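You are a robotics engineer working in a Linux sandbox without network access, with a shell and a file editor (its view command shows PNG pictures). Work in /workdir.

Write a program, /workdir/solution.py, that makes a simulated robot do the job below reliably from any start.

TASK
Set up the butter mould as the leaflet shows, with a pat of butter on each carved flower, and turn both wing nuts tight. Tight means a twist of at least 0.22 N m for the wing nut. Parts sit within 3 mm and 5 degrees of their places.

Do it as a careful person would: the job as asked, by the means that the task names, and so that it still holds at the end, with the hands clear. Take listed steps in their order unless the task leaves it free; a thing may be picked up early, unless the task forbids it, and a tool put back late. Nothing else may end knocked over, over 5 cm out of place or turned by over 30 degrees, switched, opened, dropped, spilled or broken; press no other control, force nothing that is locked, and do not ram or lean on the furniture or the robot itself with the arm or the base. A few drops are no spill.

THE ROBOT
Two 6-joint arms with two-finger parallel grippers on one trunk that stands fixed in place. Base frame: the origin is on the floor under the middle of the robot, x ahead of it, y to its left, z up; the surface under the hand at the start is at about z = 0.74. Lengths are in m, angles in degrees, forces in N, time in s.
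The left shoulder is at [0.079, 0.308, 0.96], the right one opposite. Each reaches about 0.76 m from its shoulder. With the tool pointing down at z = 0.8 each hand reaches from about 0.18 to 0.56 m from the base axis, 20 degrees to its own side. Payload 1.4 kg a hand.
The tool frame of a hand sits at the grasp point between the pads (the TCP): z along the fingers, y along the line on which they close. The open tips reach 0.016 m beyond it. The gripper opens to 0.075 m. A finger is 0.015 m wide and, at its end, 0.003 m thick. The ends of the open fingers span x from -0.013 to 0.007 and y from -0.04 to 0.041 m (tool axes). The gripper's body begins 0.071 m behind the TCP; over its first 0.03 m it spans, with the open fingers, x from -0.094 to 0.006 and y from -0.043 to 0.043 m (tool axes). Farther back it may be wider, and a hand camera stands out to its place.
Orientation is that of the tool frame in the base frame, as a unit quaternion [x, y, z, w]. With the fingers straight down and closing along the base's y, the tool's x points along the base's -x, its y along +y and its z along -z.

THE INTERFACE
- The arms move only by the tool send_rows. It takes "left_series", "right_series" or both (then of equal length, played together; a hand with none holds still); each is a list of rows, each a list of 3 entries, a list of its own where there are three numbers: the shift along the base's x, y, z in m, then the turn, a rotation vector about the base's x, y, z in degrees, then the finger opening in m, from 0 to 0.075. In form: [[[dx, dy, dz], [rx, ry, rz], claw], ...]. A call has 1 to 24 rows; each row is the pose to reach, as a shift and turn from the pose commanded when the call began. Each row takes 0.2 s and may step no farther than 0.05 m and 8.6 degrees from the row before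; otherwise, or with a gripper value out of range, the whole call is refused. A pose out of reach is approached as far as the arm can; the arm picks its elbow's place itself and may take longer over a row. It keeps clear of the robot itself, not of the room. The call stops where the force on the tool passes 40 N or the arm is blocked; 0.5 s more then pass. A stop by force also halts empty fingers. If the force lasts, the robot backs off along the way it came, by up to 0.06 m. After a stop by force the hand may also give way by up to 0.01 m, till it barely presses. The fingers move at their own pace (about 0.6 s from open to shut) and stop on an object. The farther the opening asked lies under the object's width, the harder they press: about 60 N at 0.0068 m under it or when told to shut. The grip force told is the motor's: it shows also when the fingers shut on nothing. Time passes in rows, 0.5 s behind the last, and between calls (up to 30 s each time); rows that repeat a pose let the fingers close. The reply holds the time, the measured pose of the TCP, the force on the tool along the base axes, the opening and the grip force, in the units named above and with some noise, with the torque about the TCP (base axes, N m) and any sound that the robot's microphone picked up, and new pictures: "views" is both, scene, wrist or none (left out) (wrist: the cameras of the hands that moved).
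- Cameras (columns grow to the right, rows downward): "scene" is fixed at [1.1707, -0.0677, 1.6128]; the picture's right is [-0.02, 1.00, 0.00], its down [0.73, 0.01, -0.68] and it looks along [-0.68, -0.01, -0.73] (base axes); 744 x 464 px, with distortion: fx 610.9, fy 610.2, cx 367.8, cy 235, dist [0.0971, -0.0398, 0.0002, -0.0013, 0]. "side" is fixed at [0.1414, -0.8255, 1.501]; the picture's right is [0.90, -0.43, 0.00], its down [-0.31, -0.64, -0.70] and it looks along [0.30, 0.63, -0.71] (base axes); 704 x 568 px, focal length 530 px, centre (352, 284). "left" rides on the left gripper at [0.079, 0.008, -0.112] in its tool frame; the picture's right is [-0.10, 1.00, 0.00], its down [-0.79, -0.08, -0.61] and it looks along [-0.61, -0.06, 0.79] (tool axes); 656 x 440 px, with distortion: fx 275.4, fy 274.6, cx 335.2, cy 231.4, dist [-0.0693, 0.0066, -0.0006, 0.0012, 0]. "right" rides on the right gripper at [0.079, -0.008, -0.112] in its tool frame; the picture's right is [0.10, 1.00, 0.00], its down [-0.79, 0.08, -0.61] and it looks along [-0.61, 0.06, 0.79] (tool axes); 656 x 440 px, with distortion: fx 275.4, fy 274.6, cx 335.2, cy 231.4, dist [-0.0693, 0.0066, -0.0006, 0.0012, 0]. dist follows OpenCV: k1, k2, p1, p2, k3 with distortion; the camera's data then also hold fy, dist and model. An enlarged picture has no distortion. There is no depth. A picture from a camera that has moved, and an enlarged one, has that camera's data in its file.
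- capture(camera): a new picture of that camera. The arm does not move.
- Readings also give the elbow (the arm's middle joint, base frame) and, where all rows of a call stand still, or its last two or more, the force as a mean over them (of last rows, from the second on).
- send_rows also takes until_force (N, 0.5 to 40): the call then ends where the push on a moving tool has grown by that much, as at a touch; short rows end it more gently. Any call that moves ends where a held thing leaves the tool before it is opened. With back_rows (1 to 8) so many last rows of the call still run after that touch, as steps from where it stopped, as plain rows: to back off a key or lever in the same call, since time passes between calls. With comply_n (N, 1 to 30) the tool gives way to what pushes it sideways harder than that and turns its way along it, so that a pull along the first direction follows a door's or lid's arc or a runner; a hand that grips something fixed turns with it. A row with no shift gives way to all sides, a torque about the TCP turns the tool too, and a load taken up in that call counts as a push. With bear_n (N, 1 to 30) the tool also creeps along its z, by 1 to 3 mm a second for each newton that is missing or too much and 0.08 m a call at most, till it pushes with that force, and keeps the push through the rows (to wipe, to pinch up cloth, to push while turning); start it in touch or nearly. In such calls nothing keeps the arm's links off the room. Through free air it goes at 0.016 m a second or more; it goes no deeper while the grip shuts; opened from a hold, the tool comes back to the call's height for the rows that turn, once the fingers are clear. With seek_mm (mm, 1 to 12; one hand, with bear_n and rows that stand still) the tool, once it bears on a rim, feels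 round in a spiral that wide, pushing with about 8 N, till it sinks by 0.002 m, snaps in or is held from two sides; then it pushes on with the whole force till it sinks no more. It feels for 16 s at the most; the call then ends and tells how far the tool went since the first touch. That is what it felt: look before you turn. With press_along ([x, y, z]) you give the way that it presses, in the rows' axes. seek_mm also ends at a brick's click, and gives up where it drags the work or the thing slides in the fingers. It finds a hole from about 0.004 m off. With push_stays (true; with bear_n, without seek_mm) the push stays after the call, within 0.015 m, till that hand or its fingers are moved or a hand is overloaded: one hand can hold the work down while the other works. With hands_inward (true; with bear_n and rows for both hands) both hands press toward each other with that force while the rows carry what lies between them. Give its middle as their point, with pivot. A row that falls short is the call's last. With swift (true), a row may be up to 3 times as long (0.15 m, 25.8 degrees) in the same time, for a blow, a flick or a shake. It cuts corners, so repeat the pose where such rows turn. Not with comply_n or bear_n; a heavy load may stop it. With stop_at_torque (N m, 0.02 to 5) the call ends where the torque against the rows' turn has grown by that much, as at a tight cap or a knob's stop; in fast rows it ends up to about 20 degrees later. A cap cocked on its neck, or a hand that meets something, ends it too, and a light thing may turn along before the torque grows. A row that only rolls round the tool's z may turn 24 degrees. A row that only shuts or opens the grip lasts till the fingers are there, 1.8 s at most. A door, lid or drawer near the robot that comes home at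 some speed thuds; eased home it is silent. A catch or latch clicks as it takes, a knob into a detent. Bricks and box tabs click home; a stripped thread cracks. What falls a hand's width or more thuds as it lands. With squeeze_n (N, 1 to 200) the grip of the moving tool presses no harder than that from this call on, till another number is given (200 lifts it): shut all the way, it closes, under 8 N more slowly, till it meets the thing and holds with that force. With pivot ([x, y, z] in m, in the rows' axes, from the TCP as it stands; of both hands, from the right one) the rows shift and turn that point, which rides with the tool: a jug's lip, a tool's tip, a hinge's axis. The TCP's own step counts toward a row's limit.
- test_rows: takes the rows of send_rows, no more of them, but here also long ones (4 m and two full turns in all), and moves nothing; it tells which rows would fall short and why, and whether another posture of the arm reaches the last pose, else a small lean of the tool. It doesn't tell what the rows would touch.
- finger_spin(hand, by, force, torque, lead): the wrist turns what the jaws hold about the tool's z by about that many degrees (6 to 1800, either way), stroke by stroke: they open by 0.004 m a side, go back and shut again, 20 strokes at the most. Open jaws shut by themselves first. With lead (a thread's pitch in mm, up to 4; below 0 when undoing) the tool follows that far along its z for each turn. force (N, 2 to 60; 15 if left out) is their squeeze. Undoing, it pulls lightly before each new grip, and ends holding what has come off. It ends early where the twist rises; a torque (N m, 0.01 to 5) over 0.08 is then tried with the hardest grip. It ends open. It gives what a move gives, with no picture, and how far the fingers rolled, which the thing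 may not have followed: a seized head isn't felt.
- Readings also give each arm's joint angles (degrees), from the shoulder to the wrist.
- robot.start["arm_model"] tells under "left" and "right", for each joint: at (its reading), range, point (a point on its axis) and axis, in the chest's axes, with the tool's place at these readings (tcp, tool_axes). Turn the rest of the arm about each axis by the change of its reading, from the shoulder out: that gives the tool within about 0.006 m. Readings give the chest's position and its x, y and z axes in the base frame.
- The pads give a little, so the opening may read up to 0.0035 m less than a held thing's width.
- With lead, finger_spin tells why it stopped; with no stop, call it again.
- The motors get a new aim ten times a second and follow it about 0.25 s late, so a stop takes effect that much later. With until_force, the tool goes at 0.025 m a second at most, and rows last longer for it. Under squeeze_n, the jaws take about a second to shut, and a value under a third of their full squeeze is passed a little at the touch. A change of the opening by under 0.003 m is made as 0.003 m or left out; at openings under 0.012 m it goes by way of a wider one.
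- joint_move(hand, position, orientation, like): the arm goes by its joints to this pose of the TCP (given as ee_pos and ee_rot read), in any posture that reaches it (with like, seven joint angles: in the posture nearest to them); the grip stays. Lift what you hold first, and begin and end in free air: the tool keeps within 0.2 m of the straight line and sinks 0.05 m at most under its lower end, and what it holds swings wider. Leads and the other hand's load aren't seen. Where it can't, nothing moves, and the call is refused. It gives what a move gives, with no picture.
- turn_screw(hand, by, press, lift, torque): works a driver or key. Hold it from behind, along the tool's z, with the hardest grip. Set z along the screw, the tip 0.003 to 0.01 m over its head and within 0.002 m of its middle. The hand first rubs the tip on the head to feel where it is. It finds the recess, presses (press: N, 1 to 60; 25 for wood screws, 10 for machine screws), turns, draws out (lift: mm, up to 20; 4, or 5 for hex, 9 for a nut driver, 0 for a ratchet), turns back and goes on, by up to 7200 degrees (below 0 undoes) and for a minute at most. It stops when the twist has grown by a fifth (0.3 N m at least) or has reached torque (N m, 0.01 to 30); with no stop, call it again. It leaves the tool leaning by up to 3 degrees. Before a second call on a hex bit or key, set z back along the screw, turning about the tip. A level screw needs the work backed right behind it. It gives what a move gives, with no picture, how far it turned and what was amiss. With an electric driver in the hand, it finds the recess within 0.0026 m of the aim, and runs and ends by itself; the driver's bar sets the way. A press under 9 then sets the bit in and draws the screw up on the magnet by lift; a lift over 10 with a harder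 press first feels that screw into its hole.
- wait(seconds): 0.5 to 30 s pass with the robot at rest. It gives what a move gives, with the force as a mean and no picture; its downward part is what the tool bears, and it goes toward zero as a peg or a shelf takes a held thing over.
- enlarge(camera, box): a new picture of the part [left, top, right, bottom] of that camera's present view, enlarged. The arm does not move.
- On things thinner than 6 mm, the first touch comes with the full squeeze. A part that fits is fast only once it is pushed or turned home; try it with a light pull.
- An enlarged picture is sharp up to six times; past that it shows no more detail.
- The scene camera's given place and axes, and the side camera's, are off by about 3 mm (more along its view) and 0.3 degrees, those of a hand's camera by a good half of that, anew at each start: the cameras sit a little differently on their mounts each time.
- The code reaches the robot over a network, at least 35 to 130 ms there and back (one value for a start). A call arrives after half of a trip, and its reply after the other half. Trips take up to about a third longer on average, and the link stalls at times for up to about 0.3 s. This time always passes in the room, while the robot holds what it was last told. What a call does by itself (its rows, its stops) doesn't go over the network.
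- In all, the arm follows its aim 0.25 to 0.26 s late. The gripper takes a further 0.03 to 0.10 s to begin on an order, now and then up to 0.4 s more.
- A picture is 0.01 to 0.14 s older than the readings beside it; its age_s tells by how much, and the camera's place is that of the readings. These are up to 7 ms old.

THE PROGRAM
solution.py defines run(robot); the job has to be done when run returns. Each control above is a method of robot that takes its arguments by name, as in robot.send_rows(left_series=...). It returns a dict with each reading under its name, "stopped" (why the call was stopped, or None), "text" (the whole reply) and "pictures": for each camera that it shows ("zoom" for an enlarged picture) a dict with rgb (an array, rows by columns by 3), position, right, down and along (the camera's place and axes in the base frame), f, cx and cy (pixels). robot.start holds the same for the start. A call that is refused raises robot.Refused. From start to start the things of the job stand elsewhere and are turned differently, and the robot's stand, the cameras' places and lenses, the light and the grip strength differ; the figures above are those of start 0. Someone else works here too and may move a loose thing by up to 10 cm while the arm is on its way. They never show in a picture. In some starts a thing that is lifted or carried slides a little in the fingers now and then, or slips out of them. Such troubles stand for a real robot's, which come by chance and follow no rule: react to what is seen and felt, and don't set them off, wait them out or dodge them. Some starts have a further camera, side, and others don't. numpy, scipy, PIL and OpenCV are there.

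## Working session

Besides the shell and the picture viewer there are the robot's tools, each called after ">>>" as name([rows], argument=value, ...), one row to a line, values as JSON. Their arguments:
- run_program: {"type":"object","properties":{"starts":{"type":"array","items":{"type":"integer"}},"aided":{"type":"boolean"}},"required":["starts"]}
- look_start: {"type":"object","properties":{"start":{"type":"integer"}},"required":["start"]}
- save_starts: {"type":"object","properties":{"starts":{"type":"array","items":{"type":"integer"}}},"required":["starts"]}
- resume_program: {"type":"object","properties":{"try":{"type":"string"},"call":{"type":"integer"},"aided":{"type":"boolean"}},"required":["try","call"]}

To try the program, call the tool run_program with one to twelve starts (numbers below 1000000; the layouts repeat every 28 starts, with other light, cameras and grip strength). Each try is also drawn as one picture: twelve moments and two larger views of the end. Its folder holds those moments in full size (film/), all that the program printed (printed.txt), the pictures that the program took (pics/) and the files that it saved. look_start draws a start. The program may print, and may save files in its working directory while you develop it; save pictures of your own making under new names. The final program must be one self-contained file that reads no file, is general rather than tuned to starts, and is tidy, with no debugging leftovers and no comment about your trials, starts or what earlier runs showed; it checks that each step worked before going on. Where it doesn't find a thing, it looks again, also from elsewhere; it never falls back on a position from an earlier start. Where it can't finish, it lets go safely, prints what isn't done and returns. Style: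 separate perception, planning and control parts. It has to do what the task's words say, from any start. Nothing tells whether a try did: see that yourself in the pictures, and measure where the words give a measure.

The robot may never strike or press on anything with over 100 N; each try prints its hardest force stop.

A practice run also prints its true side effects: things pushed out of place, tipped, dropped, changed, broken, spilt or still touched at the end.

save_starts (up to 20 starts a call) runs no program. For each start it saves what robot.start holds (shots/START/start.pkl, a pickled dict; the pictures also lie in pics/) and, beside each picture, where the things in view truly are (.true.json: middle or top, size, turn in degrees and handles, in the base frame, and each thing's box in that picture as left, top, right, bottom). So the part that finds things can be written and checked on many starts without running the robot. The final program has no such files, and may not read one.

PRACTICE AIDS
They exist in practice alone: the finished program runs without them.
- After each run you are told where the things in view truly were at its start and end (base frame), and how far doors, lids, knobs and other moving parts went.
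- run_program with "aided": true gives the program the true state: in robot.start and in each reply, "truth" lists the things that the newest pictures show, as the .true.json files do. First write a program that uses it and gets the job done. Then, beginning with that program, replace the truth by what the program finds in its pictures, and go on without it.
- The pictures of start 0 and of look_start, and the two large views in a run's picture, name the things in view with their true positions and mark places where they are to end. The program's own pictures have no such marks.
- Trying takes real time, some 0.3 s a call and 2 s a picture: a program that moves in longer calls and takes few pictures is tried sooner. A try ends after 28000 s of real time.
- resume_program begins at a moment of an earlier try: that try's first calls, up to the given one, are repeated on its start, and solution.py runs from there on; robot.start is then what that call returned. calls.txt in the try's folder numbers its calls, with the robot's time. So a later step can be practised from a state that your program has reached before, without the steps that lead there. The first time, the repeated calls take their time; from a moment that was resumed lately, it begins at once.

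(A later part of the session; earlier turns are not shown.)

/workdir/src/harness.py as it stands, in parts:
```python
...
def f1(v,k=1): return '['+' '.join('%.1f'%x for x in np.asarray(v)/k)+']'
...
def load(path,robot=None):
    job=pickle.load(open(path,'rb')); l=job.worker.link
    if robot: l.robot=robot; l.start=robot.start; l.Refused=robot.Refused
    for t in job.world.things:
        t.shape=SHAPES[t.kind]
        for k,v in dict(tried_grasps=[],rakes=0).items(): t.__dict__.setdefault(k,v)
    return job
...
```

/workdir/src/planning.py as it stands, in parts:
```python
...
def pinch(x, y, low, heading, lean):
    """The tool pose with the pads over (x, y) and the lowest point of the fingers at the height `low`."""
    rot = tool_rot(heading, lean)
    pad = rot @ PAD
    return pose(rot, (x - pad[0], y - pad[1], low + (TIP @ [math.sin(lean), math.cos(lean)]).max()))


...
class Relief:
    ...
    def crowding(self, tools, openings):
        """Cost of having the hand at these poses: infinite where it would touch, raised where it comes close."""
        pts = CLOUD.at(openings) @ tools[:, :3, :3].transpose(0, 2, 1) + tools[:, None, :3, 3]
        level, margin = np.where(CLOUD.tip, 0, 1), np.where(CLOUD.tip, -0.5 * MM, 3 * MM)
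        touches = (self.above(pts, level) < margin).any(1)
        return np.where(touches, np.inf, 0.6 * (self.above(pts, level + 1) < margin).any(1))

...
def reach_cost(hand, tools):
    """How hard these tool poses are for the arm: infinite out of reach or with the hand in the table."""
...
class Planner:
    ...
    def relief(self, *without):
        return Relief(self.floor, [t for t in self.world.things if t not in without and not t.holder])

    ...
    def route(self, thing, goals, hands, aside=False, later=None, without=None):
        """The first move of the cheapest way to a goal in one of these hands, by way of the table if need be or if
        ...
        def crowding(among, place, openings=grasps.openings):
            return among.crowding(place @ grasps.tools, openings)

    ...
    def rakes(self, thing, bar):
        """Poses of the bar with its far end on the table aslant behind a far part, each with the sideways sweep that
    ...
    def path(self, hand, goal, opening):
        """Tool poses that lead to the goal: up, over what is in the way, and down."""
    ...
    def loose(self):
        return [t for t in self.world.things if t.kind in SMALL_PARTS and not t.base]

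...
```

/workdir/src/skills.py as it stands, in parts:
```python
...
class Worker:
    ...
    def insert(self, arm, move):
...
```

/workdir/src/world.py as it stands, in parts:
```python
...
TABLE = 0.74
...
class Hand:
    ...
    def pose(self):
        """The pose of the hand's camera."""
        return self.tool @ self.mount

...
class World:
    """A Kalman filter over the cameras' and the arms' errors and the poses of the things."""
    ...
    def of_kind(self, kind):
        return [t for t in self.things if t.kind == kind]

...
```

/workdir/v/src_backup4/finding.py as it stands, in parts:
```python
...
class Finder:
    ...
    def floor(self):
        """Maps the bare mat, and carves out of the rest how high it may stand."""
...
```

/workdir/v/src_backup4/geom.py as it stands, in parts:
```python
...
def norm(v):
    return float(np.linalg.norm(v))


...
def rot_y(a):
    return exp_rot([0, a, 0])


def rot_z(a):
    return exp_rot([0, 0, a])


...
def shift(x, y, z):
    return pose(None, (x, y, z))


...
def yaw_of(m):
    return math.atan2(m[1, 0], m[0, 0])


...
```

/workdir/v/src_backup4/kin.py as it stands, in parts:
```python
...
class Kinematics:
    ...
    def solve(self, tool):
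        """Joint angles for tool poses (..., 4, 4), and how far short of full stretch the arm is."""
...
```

```bash
cd /workdir; ls runs | tr '\n' ' '; ls v/*.pkl; cat > t_rake.py <<'E'
import sys,glob; sys.path.insert(0,'/workdir/src')
from harness import *
ims=[]
for s in sys.argv[1:]:
    job=load(sorted(glob.glob(f'runs/{s}/ck/*.pkl'))[0]); w,P=job.world,job.planner
    bar=w.of_kind('press bar')[0]; base=w.of_kind('base')[0]
    t=max(P.loose(),key=lambda t:min(norm(t.centre-h.kin.foot) for h in P.hands))
    R=P.rakes(t,bar); g=GRASPS['press bar']; print(s,t.kind,f1(t.centre,MM),len(R),'bar',f1(bar.centre,MM),round(yaw_of(bar.pose)/DEG))
    for place,pull in R[:8]:
        T=place@g.tools; c=np.array([reach_cost(h,T)+P.relief(bar).crowding(T,g.widths) for h in P.hands]); h,i=np.unravel_index(np.argmin(c),c.shape)
        m=P.route(bar,[place,place@pose(rot_z(math.pi))],P.hands)
        print('  ',f1(pull[:2],MM),'slope %.0f'%(math.asin(-place[2,0])/DEG),'best %.1f'%c.min(),'spare %.0f'%(P.hands[h].kin.solve(T[i])[1]/MM),m and '%.1f'%m.cost, m and m.goal)
    H=P.relief().heights; im=np.dstack([np.clip((H-TABLE)*2500,0,255)+60*(H>TABLE+.002),P.floor.usable*90,P.floor.usable*90]).clip(0,255).astype(np.uint8)
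    ims.append(im[80:520,100:820])
cv2.imwrite('/tmp/a.png',np.vstack([np.hstack(ims[i:i+2]) for i in range(0,len(ims),2)])[...,::-1])
E
python t_rake.py 039_start11 042_start13 042_start16 039_start17 042_start18 039_start0
```

```text
002_start1 003_start1 004_start0 005_start3 005_start5 006_start3 007_start5 008_start3 009_start3 010_start3 011_start3 012_start3 013_start3 014_start3 015_start3 016_start3 017_start3 018_start3 019_start3 020_start3 021_start3 022_start3 023_start3 024_start3 025_start3 026_start3 027_start3 028_start3 029_start3 030_start3 031_start3 032_start3 033_start3 034_start0 034_start1 034_start2 034_start3 034_start4 034_start5 035_start15 035_start16 035_start2 035_start9 037_start4 038_start0 038_start1 038_start10 038_start11 038_start13 038_start15 038_start16 038_start17 038_start18 038_start6 038_start7 038_start9 039_start0 039_start11 039_start17 039_start5 040_start0 041_start0 041_start4 042_start13 042_start16 042_start18 042_start4 043_start18 044_start18 045_start18 046_start18 047_start18 048_start18 049_start18 050_start18 051_start18 052_start18 053_start18 054_start18 055_start18 v/col.pkl
v/guard.pkl
v/w0.pkl
v/w1.pkl
v/w10.pkl
v/w11.pkl
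v/w13.pkl
v/w15.pkl
v/w16.pkl
v/w17.pkl
v/w18.pkl
v/w4.pkl
v/w6.pkl
v/w7.pkl
v/w9.pkl
039_start11 carved plate [758.1 214.7 745.8] 12 bar [314.5 -239.2 747.3] 90Traceback (most recent call last):
  File "/workdir/t_rake.py", line 11, in <module>
    m=P.route(bar,[place,place@pose(rot_z(math.pi))],P.hands)
  File "/workdir/src/planning.py", line 257, in route
    here = reach(start[None], 0.03) + grasps.costs_at(start[None], thing.handled)
                                                                   ^^^^^^^^^^^^^
AttributeError: 'Thing' object has no attribute 'handled'
```

View /tmp/a.png

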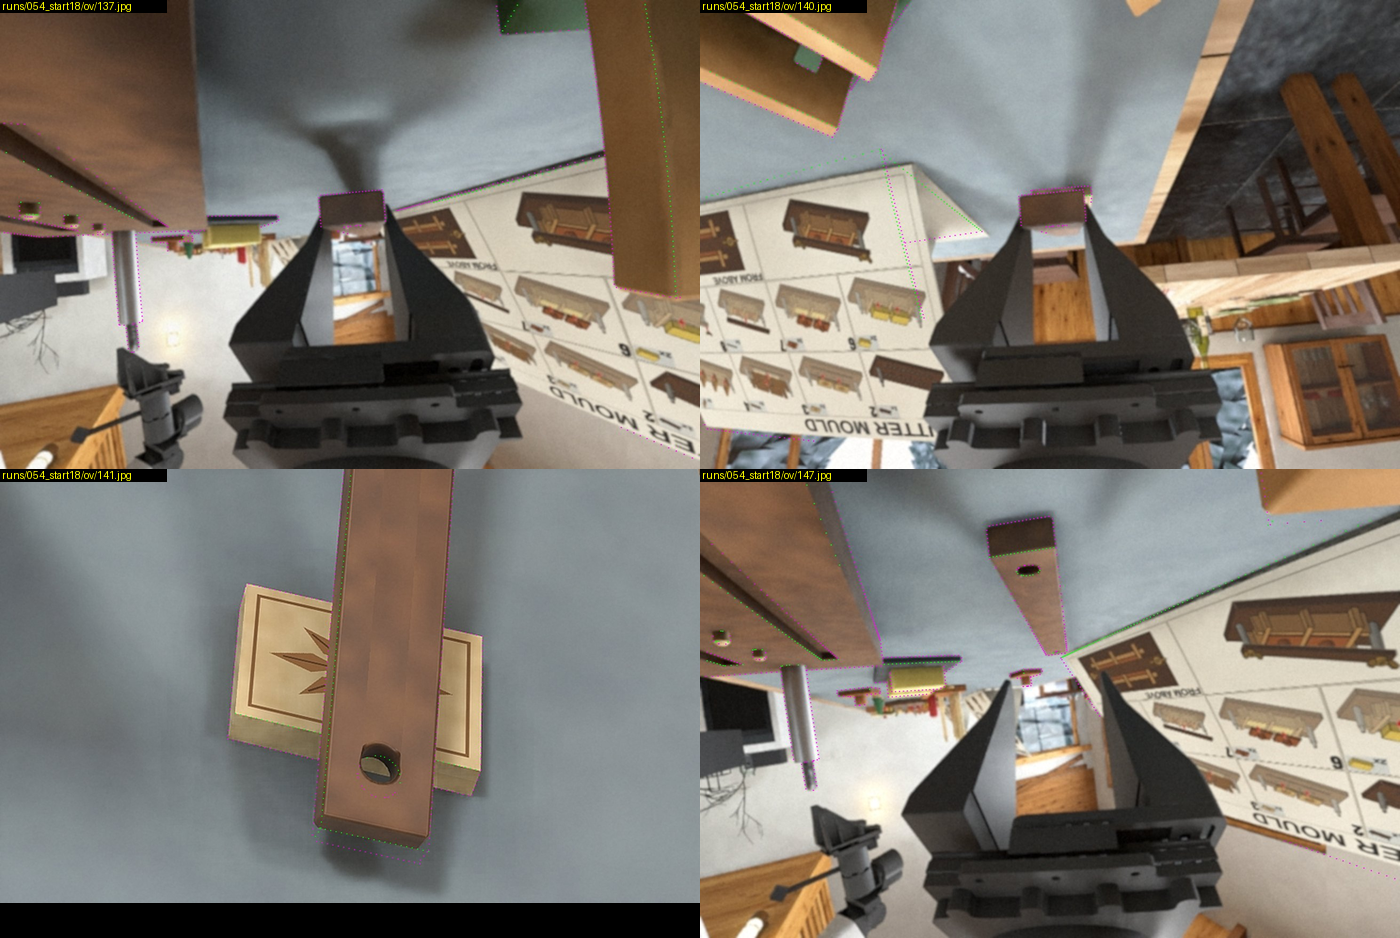

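```bash
cd /workdir; sed -i 's/dict(tried_grasps=\[\],rakes=0)/dict(tried_grasps=[],rakes=0,handled=False)/' src/harness.py; python t_rake.py 039_start11 042_start13 042_start16 039_start17 042_start18 039_start0 && python -c "
import cv2; im=cv2.imread('/tmp/a.png'); cv2.imwrite('/tmp/b.png',cv2.resize(im,None,fx=.7,fy=.7,interpolation=cv2.INTER_AREA))"
```

```text
039_start11 carved plate [758.1 214.7 745.8] 12 bar [314.5 -239.2 747.3] 90
   [-66.9 -43.5] slope 7 best inf spare -272 None None
   [-66.9 -43.5] slope 14 best inf spare -285 None None
   [-68.4 -63.9] slope 7 best 8.7 spare 0 13.8 1
   [-50.5 -32.8] slope 7 best inf spare -272 None None
   [-83.3 -54.2] slope 7 best inf spare -272 None None
   [-51.3 -47.9] slope 7 best 8.7 spare 0 13.8 1
   [-68.4 -63.9] slope 14 best inf spare -290 None None
   [-50.5 -32.8] slope 14 best inf spare -285 None None
042_start13 carved plate [650.1 -470.5 745.9] 6 bar [409.8 -336.9 746.9] 102
   [-73.0 -32.3] slope 14 best 9.6 spare -3 None None
   [-90.9 -40.2] slope 14 best 9.6 spare -3 None None
   [-55.1 -24.4] slope 14 best 9.6 spare -3 None None
   [-77.7 -52.2] slope 14 best 0.0 spare 58 7.3 None
   [-97.0 -65.2] slope 14 best 0.0 spare 58 7.3 None
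   [-58.3 -39.2] slope 14 best 0.0 spare 58 7.3 None
042_start16 pressing block [755.3 -414.1 745.1] 6 bar [286.5 -325.1 747.0] 95
   [-52.0 60.5] slope 7 best inf spare -527 None None
   [-39.3 45.7] slope 7 best inf spare -527 None None
   [-52.0 60.5] slope 14 best inf spare -530 None None
   [-39.3 45.7] slope 14 best inf spare -530 None None
   [-35.8 60.4] slope 7 best inf spare -538 None None
   [-35.8 60.4] slope 14 best inf spare -545 None None
039_start17 carved plate [739.9 -191.9 746.0] 0 bar [346.4 -322.6 747.0] 88
042_start18 carved plate [767.8 388.6 746.0] 12 bar [353.4 -215.6 747.0] 94
   [-54.3 -58.5] slope 7 best inf spare -283 None None
   [-67.6 -72.8] slope 7 best inf spare -283 None None
   [-54.3 -58.5] slope 14 best inf spare -296 None None
   [-67.6 -72.8] slope 14 best inf spare -296 None None
   [-41.0 -44.1] slope 7 best inf spare -283 None None
   [-50.8 -78.6] slope 7 best inf spare -285 None None
   [-38.1 -59.0] slope 7 best inf spare -285 None None
   [-41.0 -44.1] slope 14 best inf spare -296 None None
039_start0 carved plate [694.4 131.1 745.9] 13 bar [290.8 -419.6 746.8] 87
   [-72.3 -33.9] slope 7 best inf spare -223 None None
   [-72.3 -33.9] slope 14 best inf spare -237 None None
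   [-90.0 -42.2] slope 7 best inf spare -223 None None
   [-54.5 -25.5] slope 7 best inf spare -223 None None
   [-34.6 49.3] slope 7 best 0.0 spare 70 5.2 1
   [-57.5 -40.4] slope 7 best 0.2 spare 46 8.2 1
   [-76.5 -53.8] slope 7 best 0.2 spare 46 8.2 1
   [-90.0 -42.2] slope 14 best inf spare -237 None None
```

View /tmp/b.png

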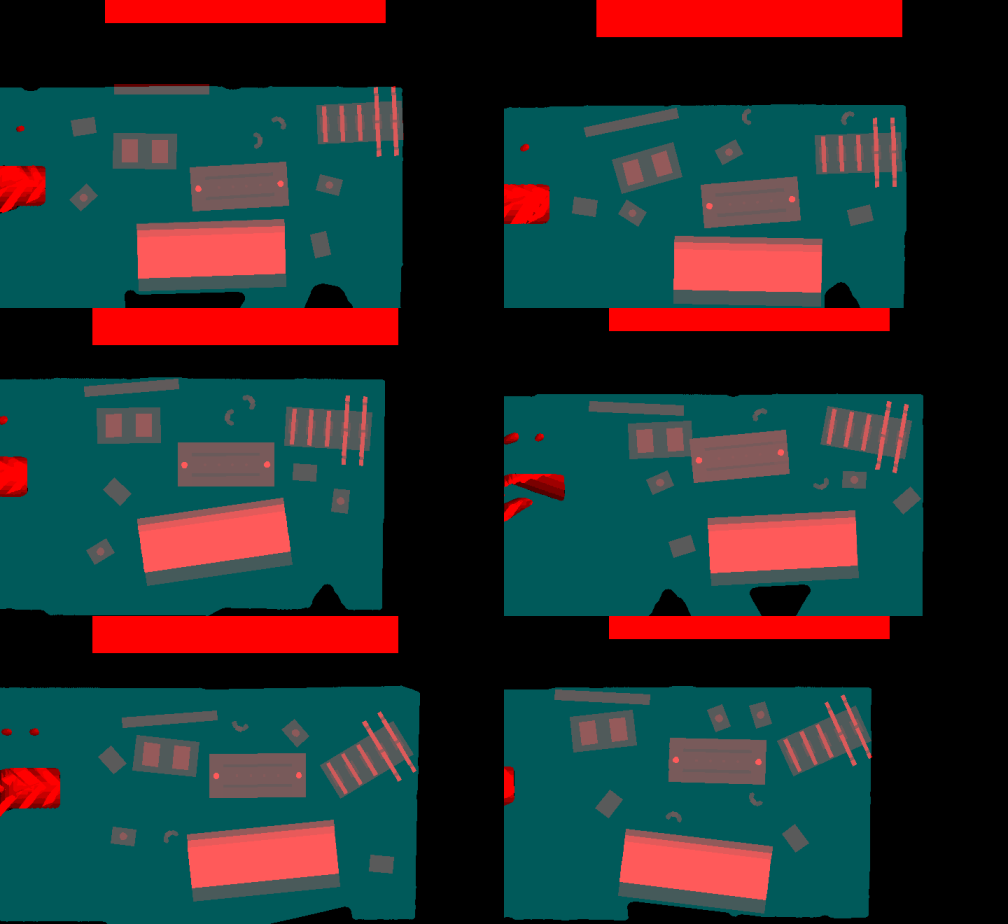

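```bash
cd /workdir; python - <<'E'
import sys; sys.path.insert(0,'/workdir/src')
from harness import *
st=pickle.load(open('shots/18/start.pkl','rb')); w=World(st); k=w.hands['left'].kin
print(k.wrist*1000,k.foot*1000)
for alpha in (37,30,20,10,0):
    row=[]
    for slope in (20,25,30,35,40,45):
        tip=np.array([k.foot[0]+.718+.023+.009/math.tan(slope*DEG)+.01,k.foot[1],TABLE+.003])
        place=pose(rot_y(slope*DEG),tip)@shift(-.135,0,0)
        T=place@pinch(-.117,0,.002,0,(90-alpha)*DEG)
        row.append('%4.0f'%(k.solve(T)[1]/MM))
    print(alpha,*row)
E
```

```text
[ -44.     0.  -166.3] [ 60. 300. 960.]
37   78   46   11  -26  -64 -104
30  108   77   42    5  -34  -74
20  149  121   87   49   10  -31
10  185  161  129   94   55   14
0  213  195  168  136   99   59
```

```bash
cd /workdir; ls; wc -l src/*.py; cat dev_solution.py; cat build.py
```

```text
build.py
crop.py
dev.py
dev_solution.py
ed.py
lay.py
mont.py
pics
replay.py
runs
shots
solution.py
src
start0
sumlog.sh
t_arms.py
t_ba.py
t_beam.py
t_but.py
t_but2.py
t_but3.py
t_cmd.py
t_col.py
t_det.py
t_det2.py
t_det3.py
t_dim.py
t_dims.py
t_err.py
t_fail.py
t_far.py
t_fing.py
t_fing2.py
t_fit.py
t_go.py
t_guard.py
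t_guard2.py
t_jerr.py
t_jerr2.py
t_kin.py
t_look.py
t_loop.py
t_map.py
t_noise.py
t_nut.py
t_plan.py
t_rake.py
t_rows.py
t_truth.py
topdown.py
v
   155 src/control.py
    51 src/explore.py
   305 src/finding.py
    91 src/geom.py
   129 src/harness.py
   188 src/job.py
    70 src/kin.py
   435 src/planning.py
   205 src/shapes.py
   545 src/skills.py
   289 src/vision.py
   391 src/world.py
  2854 total
import sys; sys.path.insert(0,'/workdir/src')
from harness import *
def run(robot): dev_run(robot)
"""Joins src/*.py into one self-contained solution.py."""
import re,sys
parts=[]; imports=[]
for name in "geom kin shapes vision world finding planning control skills job".split():
    s=open(f'/workdir/src/{name}.py').read()
    s=re.sub(r'^from \w+ import \*\n','',s,flags=re.M)
    imports+=re.findall(r'^(?:import|from) .*$',s,flags=re.M)
    s=re.sub(r'^(?:import|from) .*\n','',s,flags=re.M)
    s=re.sub(r'^ *self\.(worker\.)?note\(.*\n','',s,flags=re.M)
    s=s.replace('    def note(self, *words):\n        pass\n\n','')
    parts.append(s.strip('\n'))
std=sorted(i for i in set(imports) if i.split()[1] in('functools','itertools','math'))
rest=sorted((i for i in set(imports) if i not in std),key=lambda i:(i.startswith('from'),i))
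head=open('/workdir/src/head.txt').read()
open(sys.argv[1] if len(sys.argv)>1 else '/workdir/solution.py','w').write(head+'\n'.join(std)+'\n\n'+'\n'.join(rest)+'\n\n'+'\n\n\n'.join(parts)+'\n')
```

```bash
cd /workdir; cat src/planning.py
```

```text
from finding import *

# ---------------------------------------------------------------- planning

OPEN, STUD = 0.075, 0.118
SMALL_PARTS = ("carved plate", "pressing block", "press bar", "wing nut")
WING_TIP = 16.4 * MM
STRAIN = 42 * MM  # Nearer than this to full stretch, the hand is far from where it is read.
NUT_RESTS = [(LYING, 1.0)] + [(pose(rot_x(a * DEG), UP * 9 * MM * math.sin(a * DEG)), a / 40) for a in (0, 12, 26)]
HOME = (0.25, 0.46, 0.98, 29, 0)
HIGH_LOOKOUTS = [(0.25, 0.21, 0.98, -18, 0), (0.42, 0.14, 1.03, -15, 18), (0.42, 0.44, 1.03, 10, 18), HOME]
LOW_LOOKOUTS = [(0.22, 0.3, 0.93, 0, -12), (0.27, 0.05, 0.93, -45, -8), (0.48, 0.02, 0.95, -30, 22), (0.52, 0.28, 0.95, 0, 22),
                (0.42, 0.52, 0.95, 35, 15)]
PAD = np.array([-1, 0, 9]) * MM
TIP = np.array([(6.5, 16.4), (-7.5, 16.4), (-13, 8), (-17, 3)]) * MM


def raised(m, height):
    return moved(m, UP * height)


def between(a, b, part):
    d, turn = pose_gap(a, b)
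    return moved(a, d * part, turn * part)


def box_dots(xs, ys, zs, spacing):
    grid = np.stack(np.meshgrid(*(np.linspace(a, b, int((b - a) / spacing) + 2) for a, b in (xs, ys, zs))), -1).reshape(-1, 3)
    return grid[((grid == grid.min(0)) | (grid == grid.max(0))).any(1)]


class HandCloud:
    """Points on the gripper and its camera, in the tool frame."""

    def __init__(self):
        back = np.insert(np.vstack([TIP / MM, FINGER_BACK[5:]]), 1, 0, axis=1)
        thick = np.interp(-back[:, 2], -FINGER_FRONT[:, 2], FINGER_FRONT[:, 1])
        lines = (back, back + np.outer(thick, [0, 1, 0]), FINGER_FRONT, FINGER_FRONT * [1, 0, 1])
        finger = np.vstack([dots(line, 4)[dots(line, 4)[:, 2] > -4] for line in lines] + [dots(line, 10) for line in lines])
        camera = apply(pose(rot_y(-37.6 * DEG), (79, 0, -112)), box_dots((-11, 11), (-20, 20), (-22, 0), 12))
        body = np.vstack([box_dots((-94, 7), (-50, 50), (-105, -58), 15), box_dots((-74, -14), (-30, 30), (-190, -105), 22),
                          camera, dots([(-14, 0, -120), (74, 0, -120)], 12)])
        self.points = np.vstack([finger * [1, -1, 1], finger, body]) * MM
        self.side = np.outer(np.repeat([-0.5, 0.5, 0], [len(finger), len(finger), len(body)]), [0, 1, 0])
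        self.tip = self.points[:, 2] > -5 * MM
        self.body = body * MM
        self.hull = self.at(OPEN)[ConvexHull(self.at(OPEN)).vertices]

    def at(self, opening):
        return self.points + self.side * np.asarray(opening)[..., None, None]


CLOUD = HandCloud()


def pinch(x, y, low, heading, lean):
    """The tool pose with the pads over (x, y) and the lowest point of the fingers at the height `low`."""
    rot = tool_rot(heading, lean)
    pad = rot @ PAD
    return pose(rot, (x - pad[0], y - pad[1], low + (TIP @ [math.sin(lean), math.cos(lean)]).max()))


class Grasps:
    """The ways to hold a kind of part: tool poses in its frame, widths, costs, and how the part must rest for them.
    Rough ones only serve to fetch it."""

    def __init__(self, shape, exact, rough=()):
        def spares_part(tool):
            body = apply(tool, CLOUD.body) - UP * shape.size[2] / 2
            return (np.abs(body) - shape.size / 2).max(1).min() > 6 * MM

        rows = [(*row, group is rough) for group in (exact, rough) for row in group if spares_part(row[0])]
        self.tools, self.widths, self.costs, self.rests, self.rough = (np.array(column) for column in zip(*rows))
        self.openings = np.minimum(self.widths + np.where(self.rough, 30, 17) * MM, OPEN)
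        nut = shape.name == "wing nut"
        self.seating = np.where(self.rough | nut & (self.tools[:, 2, 2] > -0.999), np.inf, 0)
        self.need_level = (self.rests == 1) & ~self.rough & ((LYING @ self.tools)[:, 2, 0] < -0.4)

    def costs_at(self, places, handled=True):
        """A lying nut that has been handled rolls onto a wing, whose tip a leaning hand would miss."""
        return np.where(self.rests == rest_of(places)[:, None], self.costs + 6 * handled * self.need_level, np.inf)


def flat_grasps(low, sides, leans=range(-30, 51, 10), askew=(0,)):
    """Grasps on a pair of faces. Each side is a heading (degrees), a width and places along the faces (mm), with costs."""
    return [(pinch(*rot_z(heading * DEG)[:2, 0] * along * MM, low * MM, (heading + off) * DEG, lean * DEG), width * MM,
             cost + ((lean - 8) / 38) ** 2, 0)
            for first, width, places in sides for heading in (first, first + 180)
            for along, cost in places for lean in leans for off in askew]


def knob_grasps(low, leans):
    return flat_grasps(low, [(heading, 20.4, [(0, 0.2 * (heading % 90 > 0))]) for heading in range(0, 180, 15)], leans)


def nut_grasps():
    """By the boss when it stands, else by the tips of the wings, or roughly along its axis when it lies."""
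    by_tips = [(inv(rest) @ pinch(*apply(rest, UP * WING_TIP)[:2], 0, heading * DEG, lean * DEG), 46 * MM, 0.4 * (lean == -30),
                rest_of(rest))
               for rest in (LYING, NODDING) for heading in (-90, 90) for lean in (-30, -20, -10, 0, 15, 30, 40, 48)]
    by_boss = [(pinch(0, 0, 2.5 * MM, heading * DEG, lean * DEG), 18 * MM, abs(lean) / 60, 0)
               for heading in (0, 180) for lean in (-20, 0, 20, 40)]
    by_ends = [(inv(LYING) @ pinch(0, -11 * MM, 0, heading * DEG, lean * DEG), 20 * MM, 1.5, 1)
               for heading in (0, 180) for lean in (0, 20, 35, 47)]
    return by_tips + by_boss, by_ends


def rest_of(place):
    """0 for a part that stands, 1 for one that lies, 2 for one that nods."""
    return np.digitize(place[..., 2, 2], (0.7, -0.33))


def at_rest(place):
    """The pose in which a part that is let go about there rests on the table; a lying nut is taken as level."""
    if not rest_of(place):
        return pose(rot_z(yaw_of(place)), (*place[:2, 3], TABLE))
    return pose(rot_z(math.atan2(place[0, 2], -place[1, 2])), (*place[:2, 3], TABLE)) @ (LYING, NODDING)[rest_of(place) - 1]


def stance(thing):
    """The pose of a part that its grasps refer to."""
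    if thing.kind != "wing nut":
        return thing.pose
    return pose(between(at_rest(thing.pose), thing.pose, 0.15)[:3, :3], thing.pose[:3, 3])


GRASPS = {kind: Grasps(SHAPES[kind], *groups) for kind, groups in {
    "carved plate": [flat_grasps(1.5, [(0, 46, [(0, 0), (-12, 0.3), (-20, 1.2)]), (90, 66, [(0, 0.8), (-11, 1.4)])],
                                 (*range(-30, 41, 10), 47)),
                     flat_grasps(2, [(0, 46, [(-24, 1.2)]), (90, 66, [(-15, 1.6)])], (15, 22, 28, 34, 41, 48, 55))
                     + flat_grasps(2, [(0, 46, [(-19, 1.6)])], (15, 25, 33, 41, 48, 55), (-20, 20))],
    "butter pat": [flat_grasps(17, [(0, 44, [(0, 0)]), (90, 64, [(0, 1.2)])])],
    "pressing block": [knob_grasps(13, range(-30, 51, 10)) + knob_grasps(16, [58])],
    "long side": [flat_grasps(35, [(0, 10, [(-19, 0.1), (21, 0), (-36, 0.6), (38, 0.4)])])],
    "cross board": [flat_grasps(33, [(0, 10, [(-2, 0), (-7, 0.3)])])],
    "press bar": [flat_grasps(2, [(0, 28, [(0, 0), (25, 0.3), (-25, 0.5)])])
                  + flat_grasps(2, [(0, 28, [(-80, 2.4), (-115, 3)])], (20, 30, 40, 47, 53))],
    "wing nut": nut_grasps()}.items()}


class Relief:
    """How high everything stands on each cell, grown sideways by 2, 6 and 16 mm."""

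    def __init__(self, floor, bodies):
        layer = np.zeros(Floor.SIZE, np.float32)
        for pts in sorted((apply(b.pose, c) for b in bodies for _, c in b.shape.solids), key=lambda c: c[:, 2].max()):
            Floor.paint(layer, pts, pts[:, 2].max())
        self.floor, self.heights = floor, np.maximum(layer, floor.heights)
        self.grown = np.stack([cv2.dilate(self.heights, cv2.getStructuringElement(cv2.MORPH_ELLIPSE, (k, k)))
                               for k in (3, 7, 17)])

    def above(self, pts, level):
        return pts[..., 2] - self.grown[(level, *Floor.cells(pts))]

    def crowding(self, tools, openings):
        """Cost of having the hand at these poses: infinite where it would touch, raised where it comes close."""
        pts = CLOUD.at(openings) @ tools[:, :3, :3].transpose(0, 2, 1) + tools[:, None, :3, 3]
        level, margin = np.where(CLOUD.tip, 0, 1), np.where(CLOUD.tip, -0.5 * MM, 3 * MM)
        touches = (self.above(pts, level) < margin).any(1)
        return np.where(touches, np.inf, 0.6 * (self.above(pts, level + 1) < margin).any(1))

    def room(self, reserved=()):
        """Each cell's distance from the nearest one on which nothing may be put."""
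        free = (self.floor.usable & (self.heights < TABLE + 3 * MM)).astype(np.uint8)
        for pts in reserved:
            Floor.paint(free, pts, 0)
        return cv2.distanceTransform(free, cv2.DIST_L2, 5) * Floor.CELL


def squeeze_cost(value, least, easy):
    return np.where(value < least, np.inf, 2 * np.clip((easy - value) / (easy - least), 0, None) ** 2)


def reach_cost(hand, tools):
    """How hard these tool poses are for the arm: infinite out of reach or with the hand in the table."""
    q, spare = hand.kin.solve(tools)
    q = q - hand.error[Hand.OFFSET]
    room = np.minimum(q - hand.kin.low, hand.kin.high - q)[..., [0, 1, 3, 4, 5]].min(-1)
    room = np.minimum(room, hand.kin.high[2] - q[..., 2] - 15 * DEG)
    lowest = (tools[..., 2, :3] @ CLOUD.hull.T).min(-1) + tools[..., 2, 3]
    strain = (spare < STRAIN) * (7 - 4 * spare / STRAIN)
    cost = squeeze_cost(spare, -5 * MM, 70 * MM) + strain + squeeze_cost(room, 4 * DEG, 22 * DEG)
    return np.where(lowest > TABLE - 1 * MM, cost, np.inf)


def footprint(shape, where, margin=0.0):
    half = shape.size[:2] / 2 + margin
    return apply(where, box_dots((-half[0], half[0]), (-half[1], half[1]), (0, 0), 0.012))


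def mirrored(hand, x, y, z, heading, lean):
    """A tool pose that is given for the left hand, on this hand's side."""
    side = np.sign(hand.kin.foot[1])
    return pose(tool_rot(side * heading * DEG, lean * DEG), (x, side * y, z))


class Move:
    """One pick and place. `tool` is the grasp in the part's frame; `goal` is None for a place on the table."""

    def __init__(self, cost, thing, hand, grasp, place, goal):
        self.cost, self.thing, self.hand, self.place, self.goal, self.tries = cost, thing, hand, place, goal, 0
        self.tool, self.width, self.opening, self.rough = grasp
        self.rakes = None

    def spare(self):
        """How far short of full stretch the arm is at the grasp."""
        return self.hand.kin.solve(self.thing.pose @ self.tool)[1]


class Planner:
    REGRASP = 2.5

    def __init__(self, world):
        self.world, self.floor = world, Floor()
        self.hands = list(world.hands.values())
        self.reserved = []

    def relief(self, *without):
        return Relief(self.floor, [t for t in self.world.things if t not in without and not t.holder])

    def spots(self, thing, relief):
        """Resting poses on free table, and their costs."""
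        room = relief.room(self.reserved)
        grid = np.mgrid[0.2:0.6:0.02, -0.6:0.6:0.02].reshape(2, -1).T
        space = room[Floor.cells(grid)] - min(norm(thing.shape.size[:2]) / 2, 0.045)
        chosen = []
        for hand in self.hands:
            cost = squeeze_cost(space, 0.012, 0.06) + ((np.linalg.norm(grid - hand.kin.foot[:2], axis=1) - 0.33) / 0.2) ** 2
            for _ in range(14):
                best = np.argmin(cost)
                if cost[best] < np.inf:
                    chosen.append((grid[best], squeeze_cost(space[best], 0.012, 0.06)))
                    cost[np.linalg.norm(grid - grid[best], axis=1) < 0.045] = np.inf
        nut = thing.kind == "wing nut"
        found = [(pose(rot_z(yaw * DEG), (*at, TABLE)) @ rest, cost + extra + norm(at - thing.pose[:2, 3]))
                 for at, cost in chosen for yaw in range(0, 360, 20)
                 for rest, extra in (NUT_RESTS if nut else [(np.eye(4), 0)])]
        found = [row for row in found if nut or room[Floor.cells(footprint(thing.shape, row[0]))].min() > 0.015]
        return np.array([p for p, _ in found]).reshape(-1, 4, 4), np.array([c for _, c in found])

    def route(self, thing, goals, hands, aside=False, later=None, without=None):
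        """The first move of the cheapest way to a goal in one of these hands, by way of the table if need be or if
        `aside`. `later` is the relief from which the part would be fetched if it is not to be built in yet."""
        grasps, relief = GRASPS[thing.kind], self.relief(thing, without)
        stopover = self.REGRASP * (3 if thing.kind in ("long side", "cross board", "butter pat") else 1)

        def reach(places, lift):
            tools = places[:, None] @ grasps.tools
            return np.array([np.maximum(reach_cost(hand, tools), reach_cost(hand, tools + shift(0, 0, lift) - np.eye(4)))
                             for hand in self.hands])

        def crowding(among, place, openings=grasps.openings):
            return among.crowding(place @ grasps.tools, openings)

        start = at_rest(thing.pose) if thing.kind == "wing nut" else thing.pose
        places, count = np.array(goals), len(goals)
        here = reach(start[None], 0.03) + grasps.costs_at(start[None], thing.handled)
        for hand, tool in thing.tried_grasps:
            here[self.hands.index(hand), 0] += 1.5 * np.exp(-np.abs(grasps.tools - tool)[:, :3, :3].max((1, 2)) / 0.2)
        now, then = (here + crowding(among, start) for among in (relief, later or relief))
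        putting = reach(places, 0.04) + grasps.seating
        putting += 0 if later else [crowding(relief, p, grasps.widths + 6 * MM) for p in places]
        putting[[hand not in hands for hand in self.hands]] = np.inf
        picking, rests = np.full_like(putting, np.inf), places
        if aside or (then + putting).min() > stopover:
            spots, spot_costs = self.spots(thing, relief)
            places, rests = np.vstack([places, spots]), np.array([*places, *map(at_rest, spots)])
            putting = np.hstack([putting, reach(spots, 0.03)])
            picking = np.hstack([picking, reach(rests[count:], 0.03) + grasps.costs_at(rests[count:])
                                 + spot_costs[:, None] + stopover])
        checked, final = set(range(count)), np.arange(len(places)) < count
        here = np.where(final[:, None], np.inf if aside else then, now)
        while True:
            onward = [np.where(final, 0.0, np.inf)]
            for _ in range(2):
                held = (putting + onward[-1][:, None]).min(1, keepdims=True)
                onward.append(np.where(final, 0.0, (picking + held).min((0, 2))))
            total = here + putting + onward[2][:, None]
            if total.min() == np.inf:
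                return None
            h, p, g = np.unravel_index(np.argmin(total), total.shape)
            second = np.argmin((picking[:, p:p + 1] + putting).min((0, 2)) + onward[1])
            if p < count or {p, second} <= checked:
                grasp = grasps.tools[g], grasps.widths[g], grasps.openings[g], grasps.rough[g]
                return Move(total.min(), thing, self.hands[h], grasp, places[p], p if p < count else None)
            for spot in {p, second} - checked:
                putting[:, spot] += crowding(relief, places[spot])
                picking[:, spot] += np.maximum(*(crowding(among, rests[spot]) for among in (relief, later or relief)))
                checked.add(spot)

    def aside(self, hand):
        """The move that puts what the hand holds on the table, as it is held."""
        thing, relief = hand.load, self.relief()
        spots, costs = self.spots(thing, relief)
        tools = spots @ inv(thing.grip)
        costs = costs + np.minimum(reach_cost(hand, tools), 50)
        few = np.argsort(costs)[:60]
        best = few[np.argmin(costs[few] + np.minimum(relief.crowding(tools[few], np.full(len(few), OPEN)), 20))]
        grasp = inv(thing.grip), hand.width + 2 * MM, min(hand.width + 19 * MM, OPEN), False
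        return Move(costs[best], thing, hand, grasp, spots[best], None)

    def rakes(self, thing, bar):
        """Poses of the bar with its far end on the table aslant behind a far part, each with the sideways sweep that
        brings the part nearer; best first."""
        relief, outline = self.relief(thing, bar), apply(thing.pose, thing.shape.rim)
        room, lasting = relief.room(), relief.room(self.reserved)
        outward, found = min((thing.centre - hand.kin.foot for hand in self.hands), key=norm), []
        for swerve, slope, gain in itertools.product((-50, -40, -30, 30, 40, 50), (7, 14), (0.04, 0.055, 0.07)):
            turn = rot_z(math.atan2(*outward[1::-1]) + swerve * DEG)
            sweep, length = turn[:, 1] * np.sign(swerve), gain / math.sin(abs(swerve) * DEG)
            clear = ((thing.centre - outline) @ sweep).max() + bar.shape.size[1] / 2 + 8 * MM
            tip = thing.centre + turn[:, 0] * (0.04 - slope * MM) - sweep * clear
            place = pose(turn @ rot_y(slope * DEG), (*tip[:2], TABLE + 1 * MM)) @ shift(-bar.shape.size[0] / 2, 0, 0)
            way = np.linspace(0, length, 9)[:, None, None] * sweep
            gaps = room[Floor.cells(outline + way)].min(1)
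            if gaps.min() >= min(gaps[0], 0.012) and relief.above(apply(place, bar.shape.rim) + way, 1).min() > 0:
                cost = squeeze_cost(lasting[Floor.cells(outline + way[-1])].min(), 0.012, 0.05) + slope / 10
                found.append((cost + (length / 0.1) ** 2 + ((0.07 - gain) / 0.02) ** 2, place, sweep * (length + 8 * MM)))
        return [row[1:] for row in sorted(found, key=lambda row: row[0]) if row[0] < np.inf]

    def vantages(self, point):
        """Hands and tool poses that look down on the point, from a few sides."""
        relief = self.relief()
        for distance, swerve in ((0.17, 0), (0.22, 35), (0.22, -35), (0.13, 0)):
            options = []
            for hand in self.hands:
                heading = math.atan2(*(point - hand.kin.foot)[1::-1]) + swerve * DEG
                for lean in np.array([-10, 0, 15, 30, 45]) * DEG:
                    rot = tool_rot(heading, lean)
                    tool = pose(rot, [*point[:2], TABLE] - rot[:, 2] * distance + rot[:, 0] * 0.025)
                    cost = reach_cost(hand, tool) + relief.crowding(raised(tool, -0.03)[None], np.array([OPEN]))[0]
                    options.append((cost + abs(lean) + norm((point - hand.kin.foot)[:2]), hand, tool))
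            cost, hand, tool = min(options, key=lambda row: row[0])
            if cost < np.inf:
                yield hand, tool

    def lookouts(self, rows):
        """Hands and tool poses for these views of the table, as far as there is room for them."""
        relief = self.relief()
        for hand in self.hands:
            for tool in (mirrored(hand, *row) for row in rows):
                if relief.crowding(raised(tool, -0.03)[None], np.array([OPEN]))[0] < np.inf:
                    yield hand, tool

    def path(self, hand, goal, opening):
        """Tool poses that lead to the goal: up, over what is in the way, and down."""
        relief, start = self.relief(), hand.tool
        cloud = np.vstack([CLOUD.at(max(opening, hand.width))[::2]]
                          + [apply(t.grip, t.shape.rim) for t in self.world.things if t.holder is hand])
        best = (-np.inf, None)
        for tuck in (0.0, 0.12):
            for level in TABLE + np.array([0.025, 0.05, 0.08, 0.11, 0.14, 0.18]):
                ends = [raised(m, max(0.0, level - apply(m, cloud)[:, 2].min())) for m in (start, goal)]
                a, b = (hand.joints_for(m) for m in ends)
                middle = hand.true_tool((a + b) / 2)
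                inward = unit((hand.kin.foot - middle[:3, 3]) * [1, 1, 0]) * tuck
                middle = moved(middle, inward + UP * max(0.0, level - apply(middle, cloud)[:, 2].min()))
                c = hand.joints_for(middle)
                steps = [np.linspace(p, q, int(np.abs(q - p).max() / (3 * DEG)) + 2) for p, q in ((a, c), (c, b))]
                gap = min(relief.above(apply(hand.true_tool(q), cloud), 2).min() for q in np.vstack(steps))
                if gap > best[0] + 2 * MM:
                    best = (gap, [ends[0], middle, ends[1]])
                if gap > 0.018:
                    return best[1]
        return best[1]

    def loose(self):
        return [t for t in self.world.things if t.kind in SMALL_PARTS and not t.base]

    def lying_on(self, base, where):
        """The loose parts that would be in the way of the base at this pose."""
        def gap(thing):
            pts = apply(inv(where) @ thing.pose, thing.shape.rim)
            return (np.abs(pts[:, :2]) - base.shape.size[:2] / 2).max(1).min()

        return [t for t in self.loose() if gap(t) < 0.025]

    def site(self, base):
        """Where the base is best worked on."""
        room = self.relief(base, *self.loose()).room()
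        outline = footprint(base.shape, np.eye(4))
        best = (np.inf, base.pose)
        for yaw in np.arange(30, 151, 10) * DEG:
            for x, y in np.mgrid[0.29:0.5:0.015, -0.18:0.21:0.015].reshape(2, -1).T:
                cost = ((x - 0.35) / 0.055) ** 2 + ((y - 0.01) / 0.07) ** 2 + ((yaw - math.pi / 2) / 0.4) ** 2
                if cost < best[0]:
                    where = pose(rot_z(yaw_of(base.pose) + wrap(yaw - yaw_of(base.pose), math.pi)), (x, y, TABLE))
                    cost += squeeze_cost(room[Floor.cells(apply(where, outline))].min(), 0.012, 0.05)
                    cost += sum({"wing nut": 0.1, "press bar": 1.5}.get(t.kind, 0.7) for t in self.lying_on(base, where))
                    best = min(best, (cost, where), key=lambda row: row[0])
        return best[1]

    def carry_base(self, base, site):
        """For each hand its tool poses on a stud at both ends of the base's way, and how high the base must be lifted."""
        relief = self.relief(base)
        turns = [(heading * DEG, lean * DEG) for lean in range(0, 51, 16) for heading in range(-180, 180, 15)]
        upright = np.array([pinch(0, 0, 0.062, *turn) for turn in turns])
        headings, leans = np.array(turns).T
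        options = []
        for where in (site, site @ pose(rot_z(math.pi))):
            turn = wrap(yaw_of(where) - yaw_of(base.pose))
            twist = wrap(headings - headings[:, None] - turn) ** 2 + np.where(leans == leans[:, None], 0, np.inf)
            for ways in ((-1, 1), (1, -1)):
                holds = []
                for hand, way in zip(self.hands, ways):
                    ends = [upright + shift(*apply(m, [way * STUD, 0, 0])) - np.eye(4) for m in (base.pose, where)]
                    costs = [reach_cost(hand, e) + relief.crowding(e, np.full(len(e), 0.045))
                             + wrap(headings - math.atan2(*(e[0, :3, 3] - hand.kin.foot)[1::-1])) ** 2 for e in ends]
                    both = costs[0][:, None] + costs[1] + twist + (leans - 0.4) ** 2
                    holds.append([(both[i].min(), (ends[0][i], ends[1][both[i].argmin()])) for i in both.min(1).argsort()[:16]])
                options += [(turn ** 2 + a + b, dict(zip(self.hands, tools)), where)
                            for (a, b), tools in (zip(*pair) for pair in itertools.product(*holds))]
        best = (np.inf, None)
        for cost, tools, where in sorted(options, key=lambda row: row[0]):
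            if cost < best[0]:
                gap = min(self.apart({hand: between(*ends, part) for hand, ends in tools.items()}) for part in (0, 0.5, 1))
                best = min(best, (cost + squeeze_cost(gap, 0.05, 0.1), tools, where), key=lambda row: row[0])
        if best[1] is None:
            return None
        swept = np.vstack([footprint(base.shape, between(base.pose, best[2], part)) for part in np.linspace(0, 1, 20)])
        highest = relief.grown[(1, *Floor.cells(swept))].max() - TABLE
        return best[1], best[2], highest + 0.015 if highest > 2 * MM else 0.0

    def apart(self, tools):
        """The gap between the two arms with their tools at these poses."""
        clouds = []
        for hand, tool in tools.items():
            joints = hand.kin.frames(hand.joints_for(tool))[0]
            links = dots(joints[2:5], 0.03)
            clouds.append((np.vstack([apply(tool, CLOUD.at(OPEN)[::4]), links]), len(links)))
        (a, a_links), (b, b_links) = clouds
        gaps = np.linalg.norm(a[:, None] - b, axis=2)
        gaps[-a_links:] -= 0.04
        gaps[:, -b_links:] -= 0.04
        return gaps.min()
```

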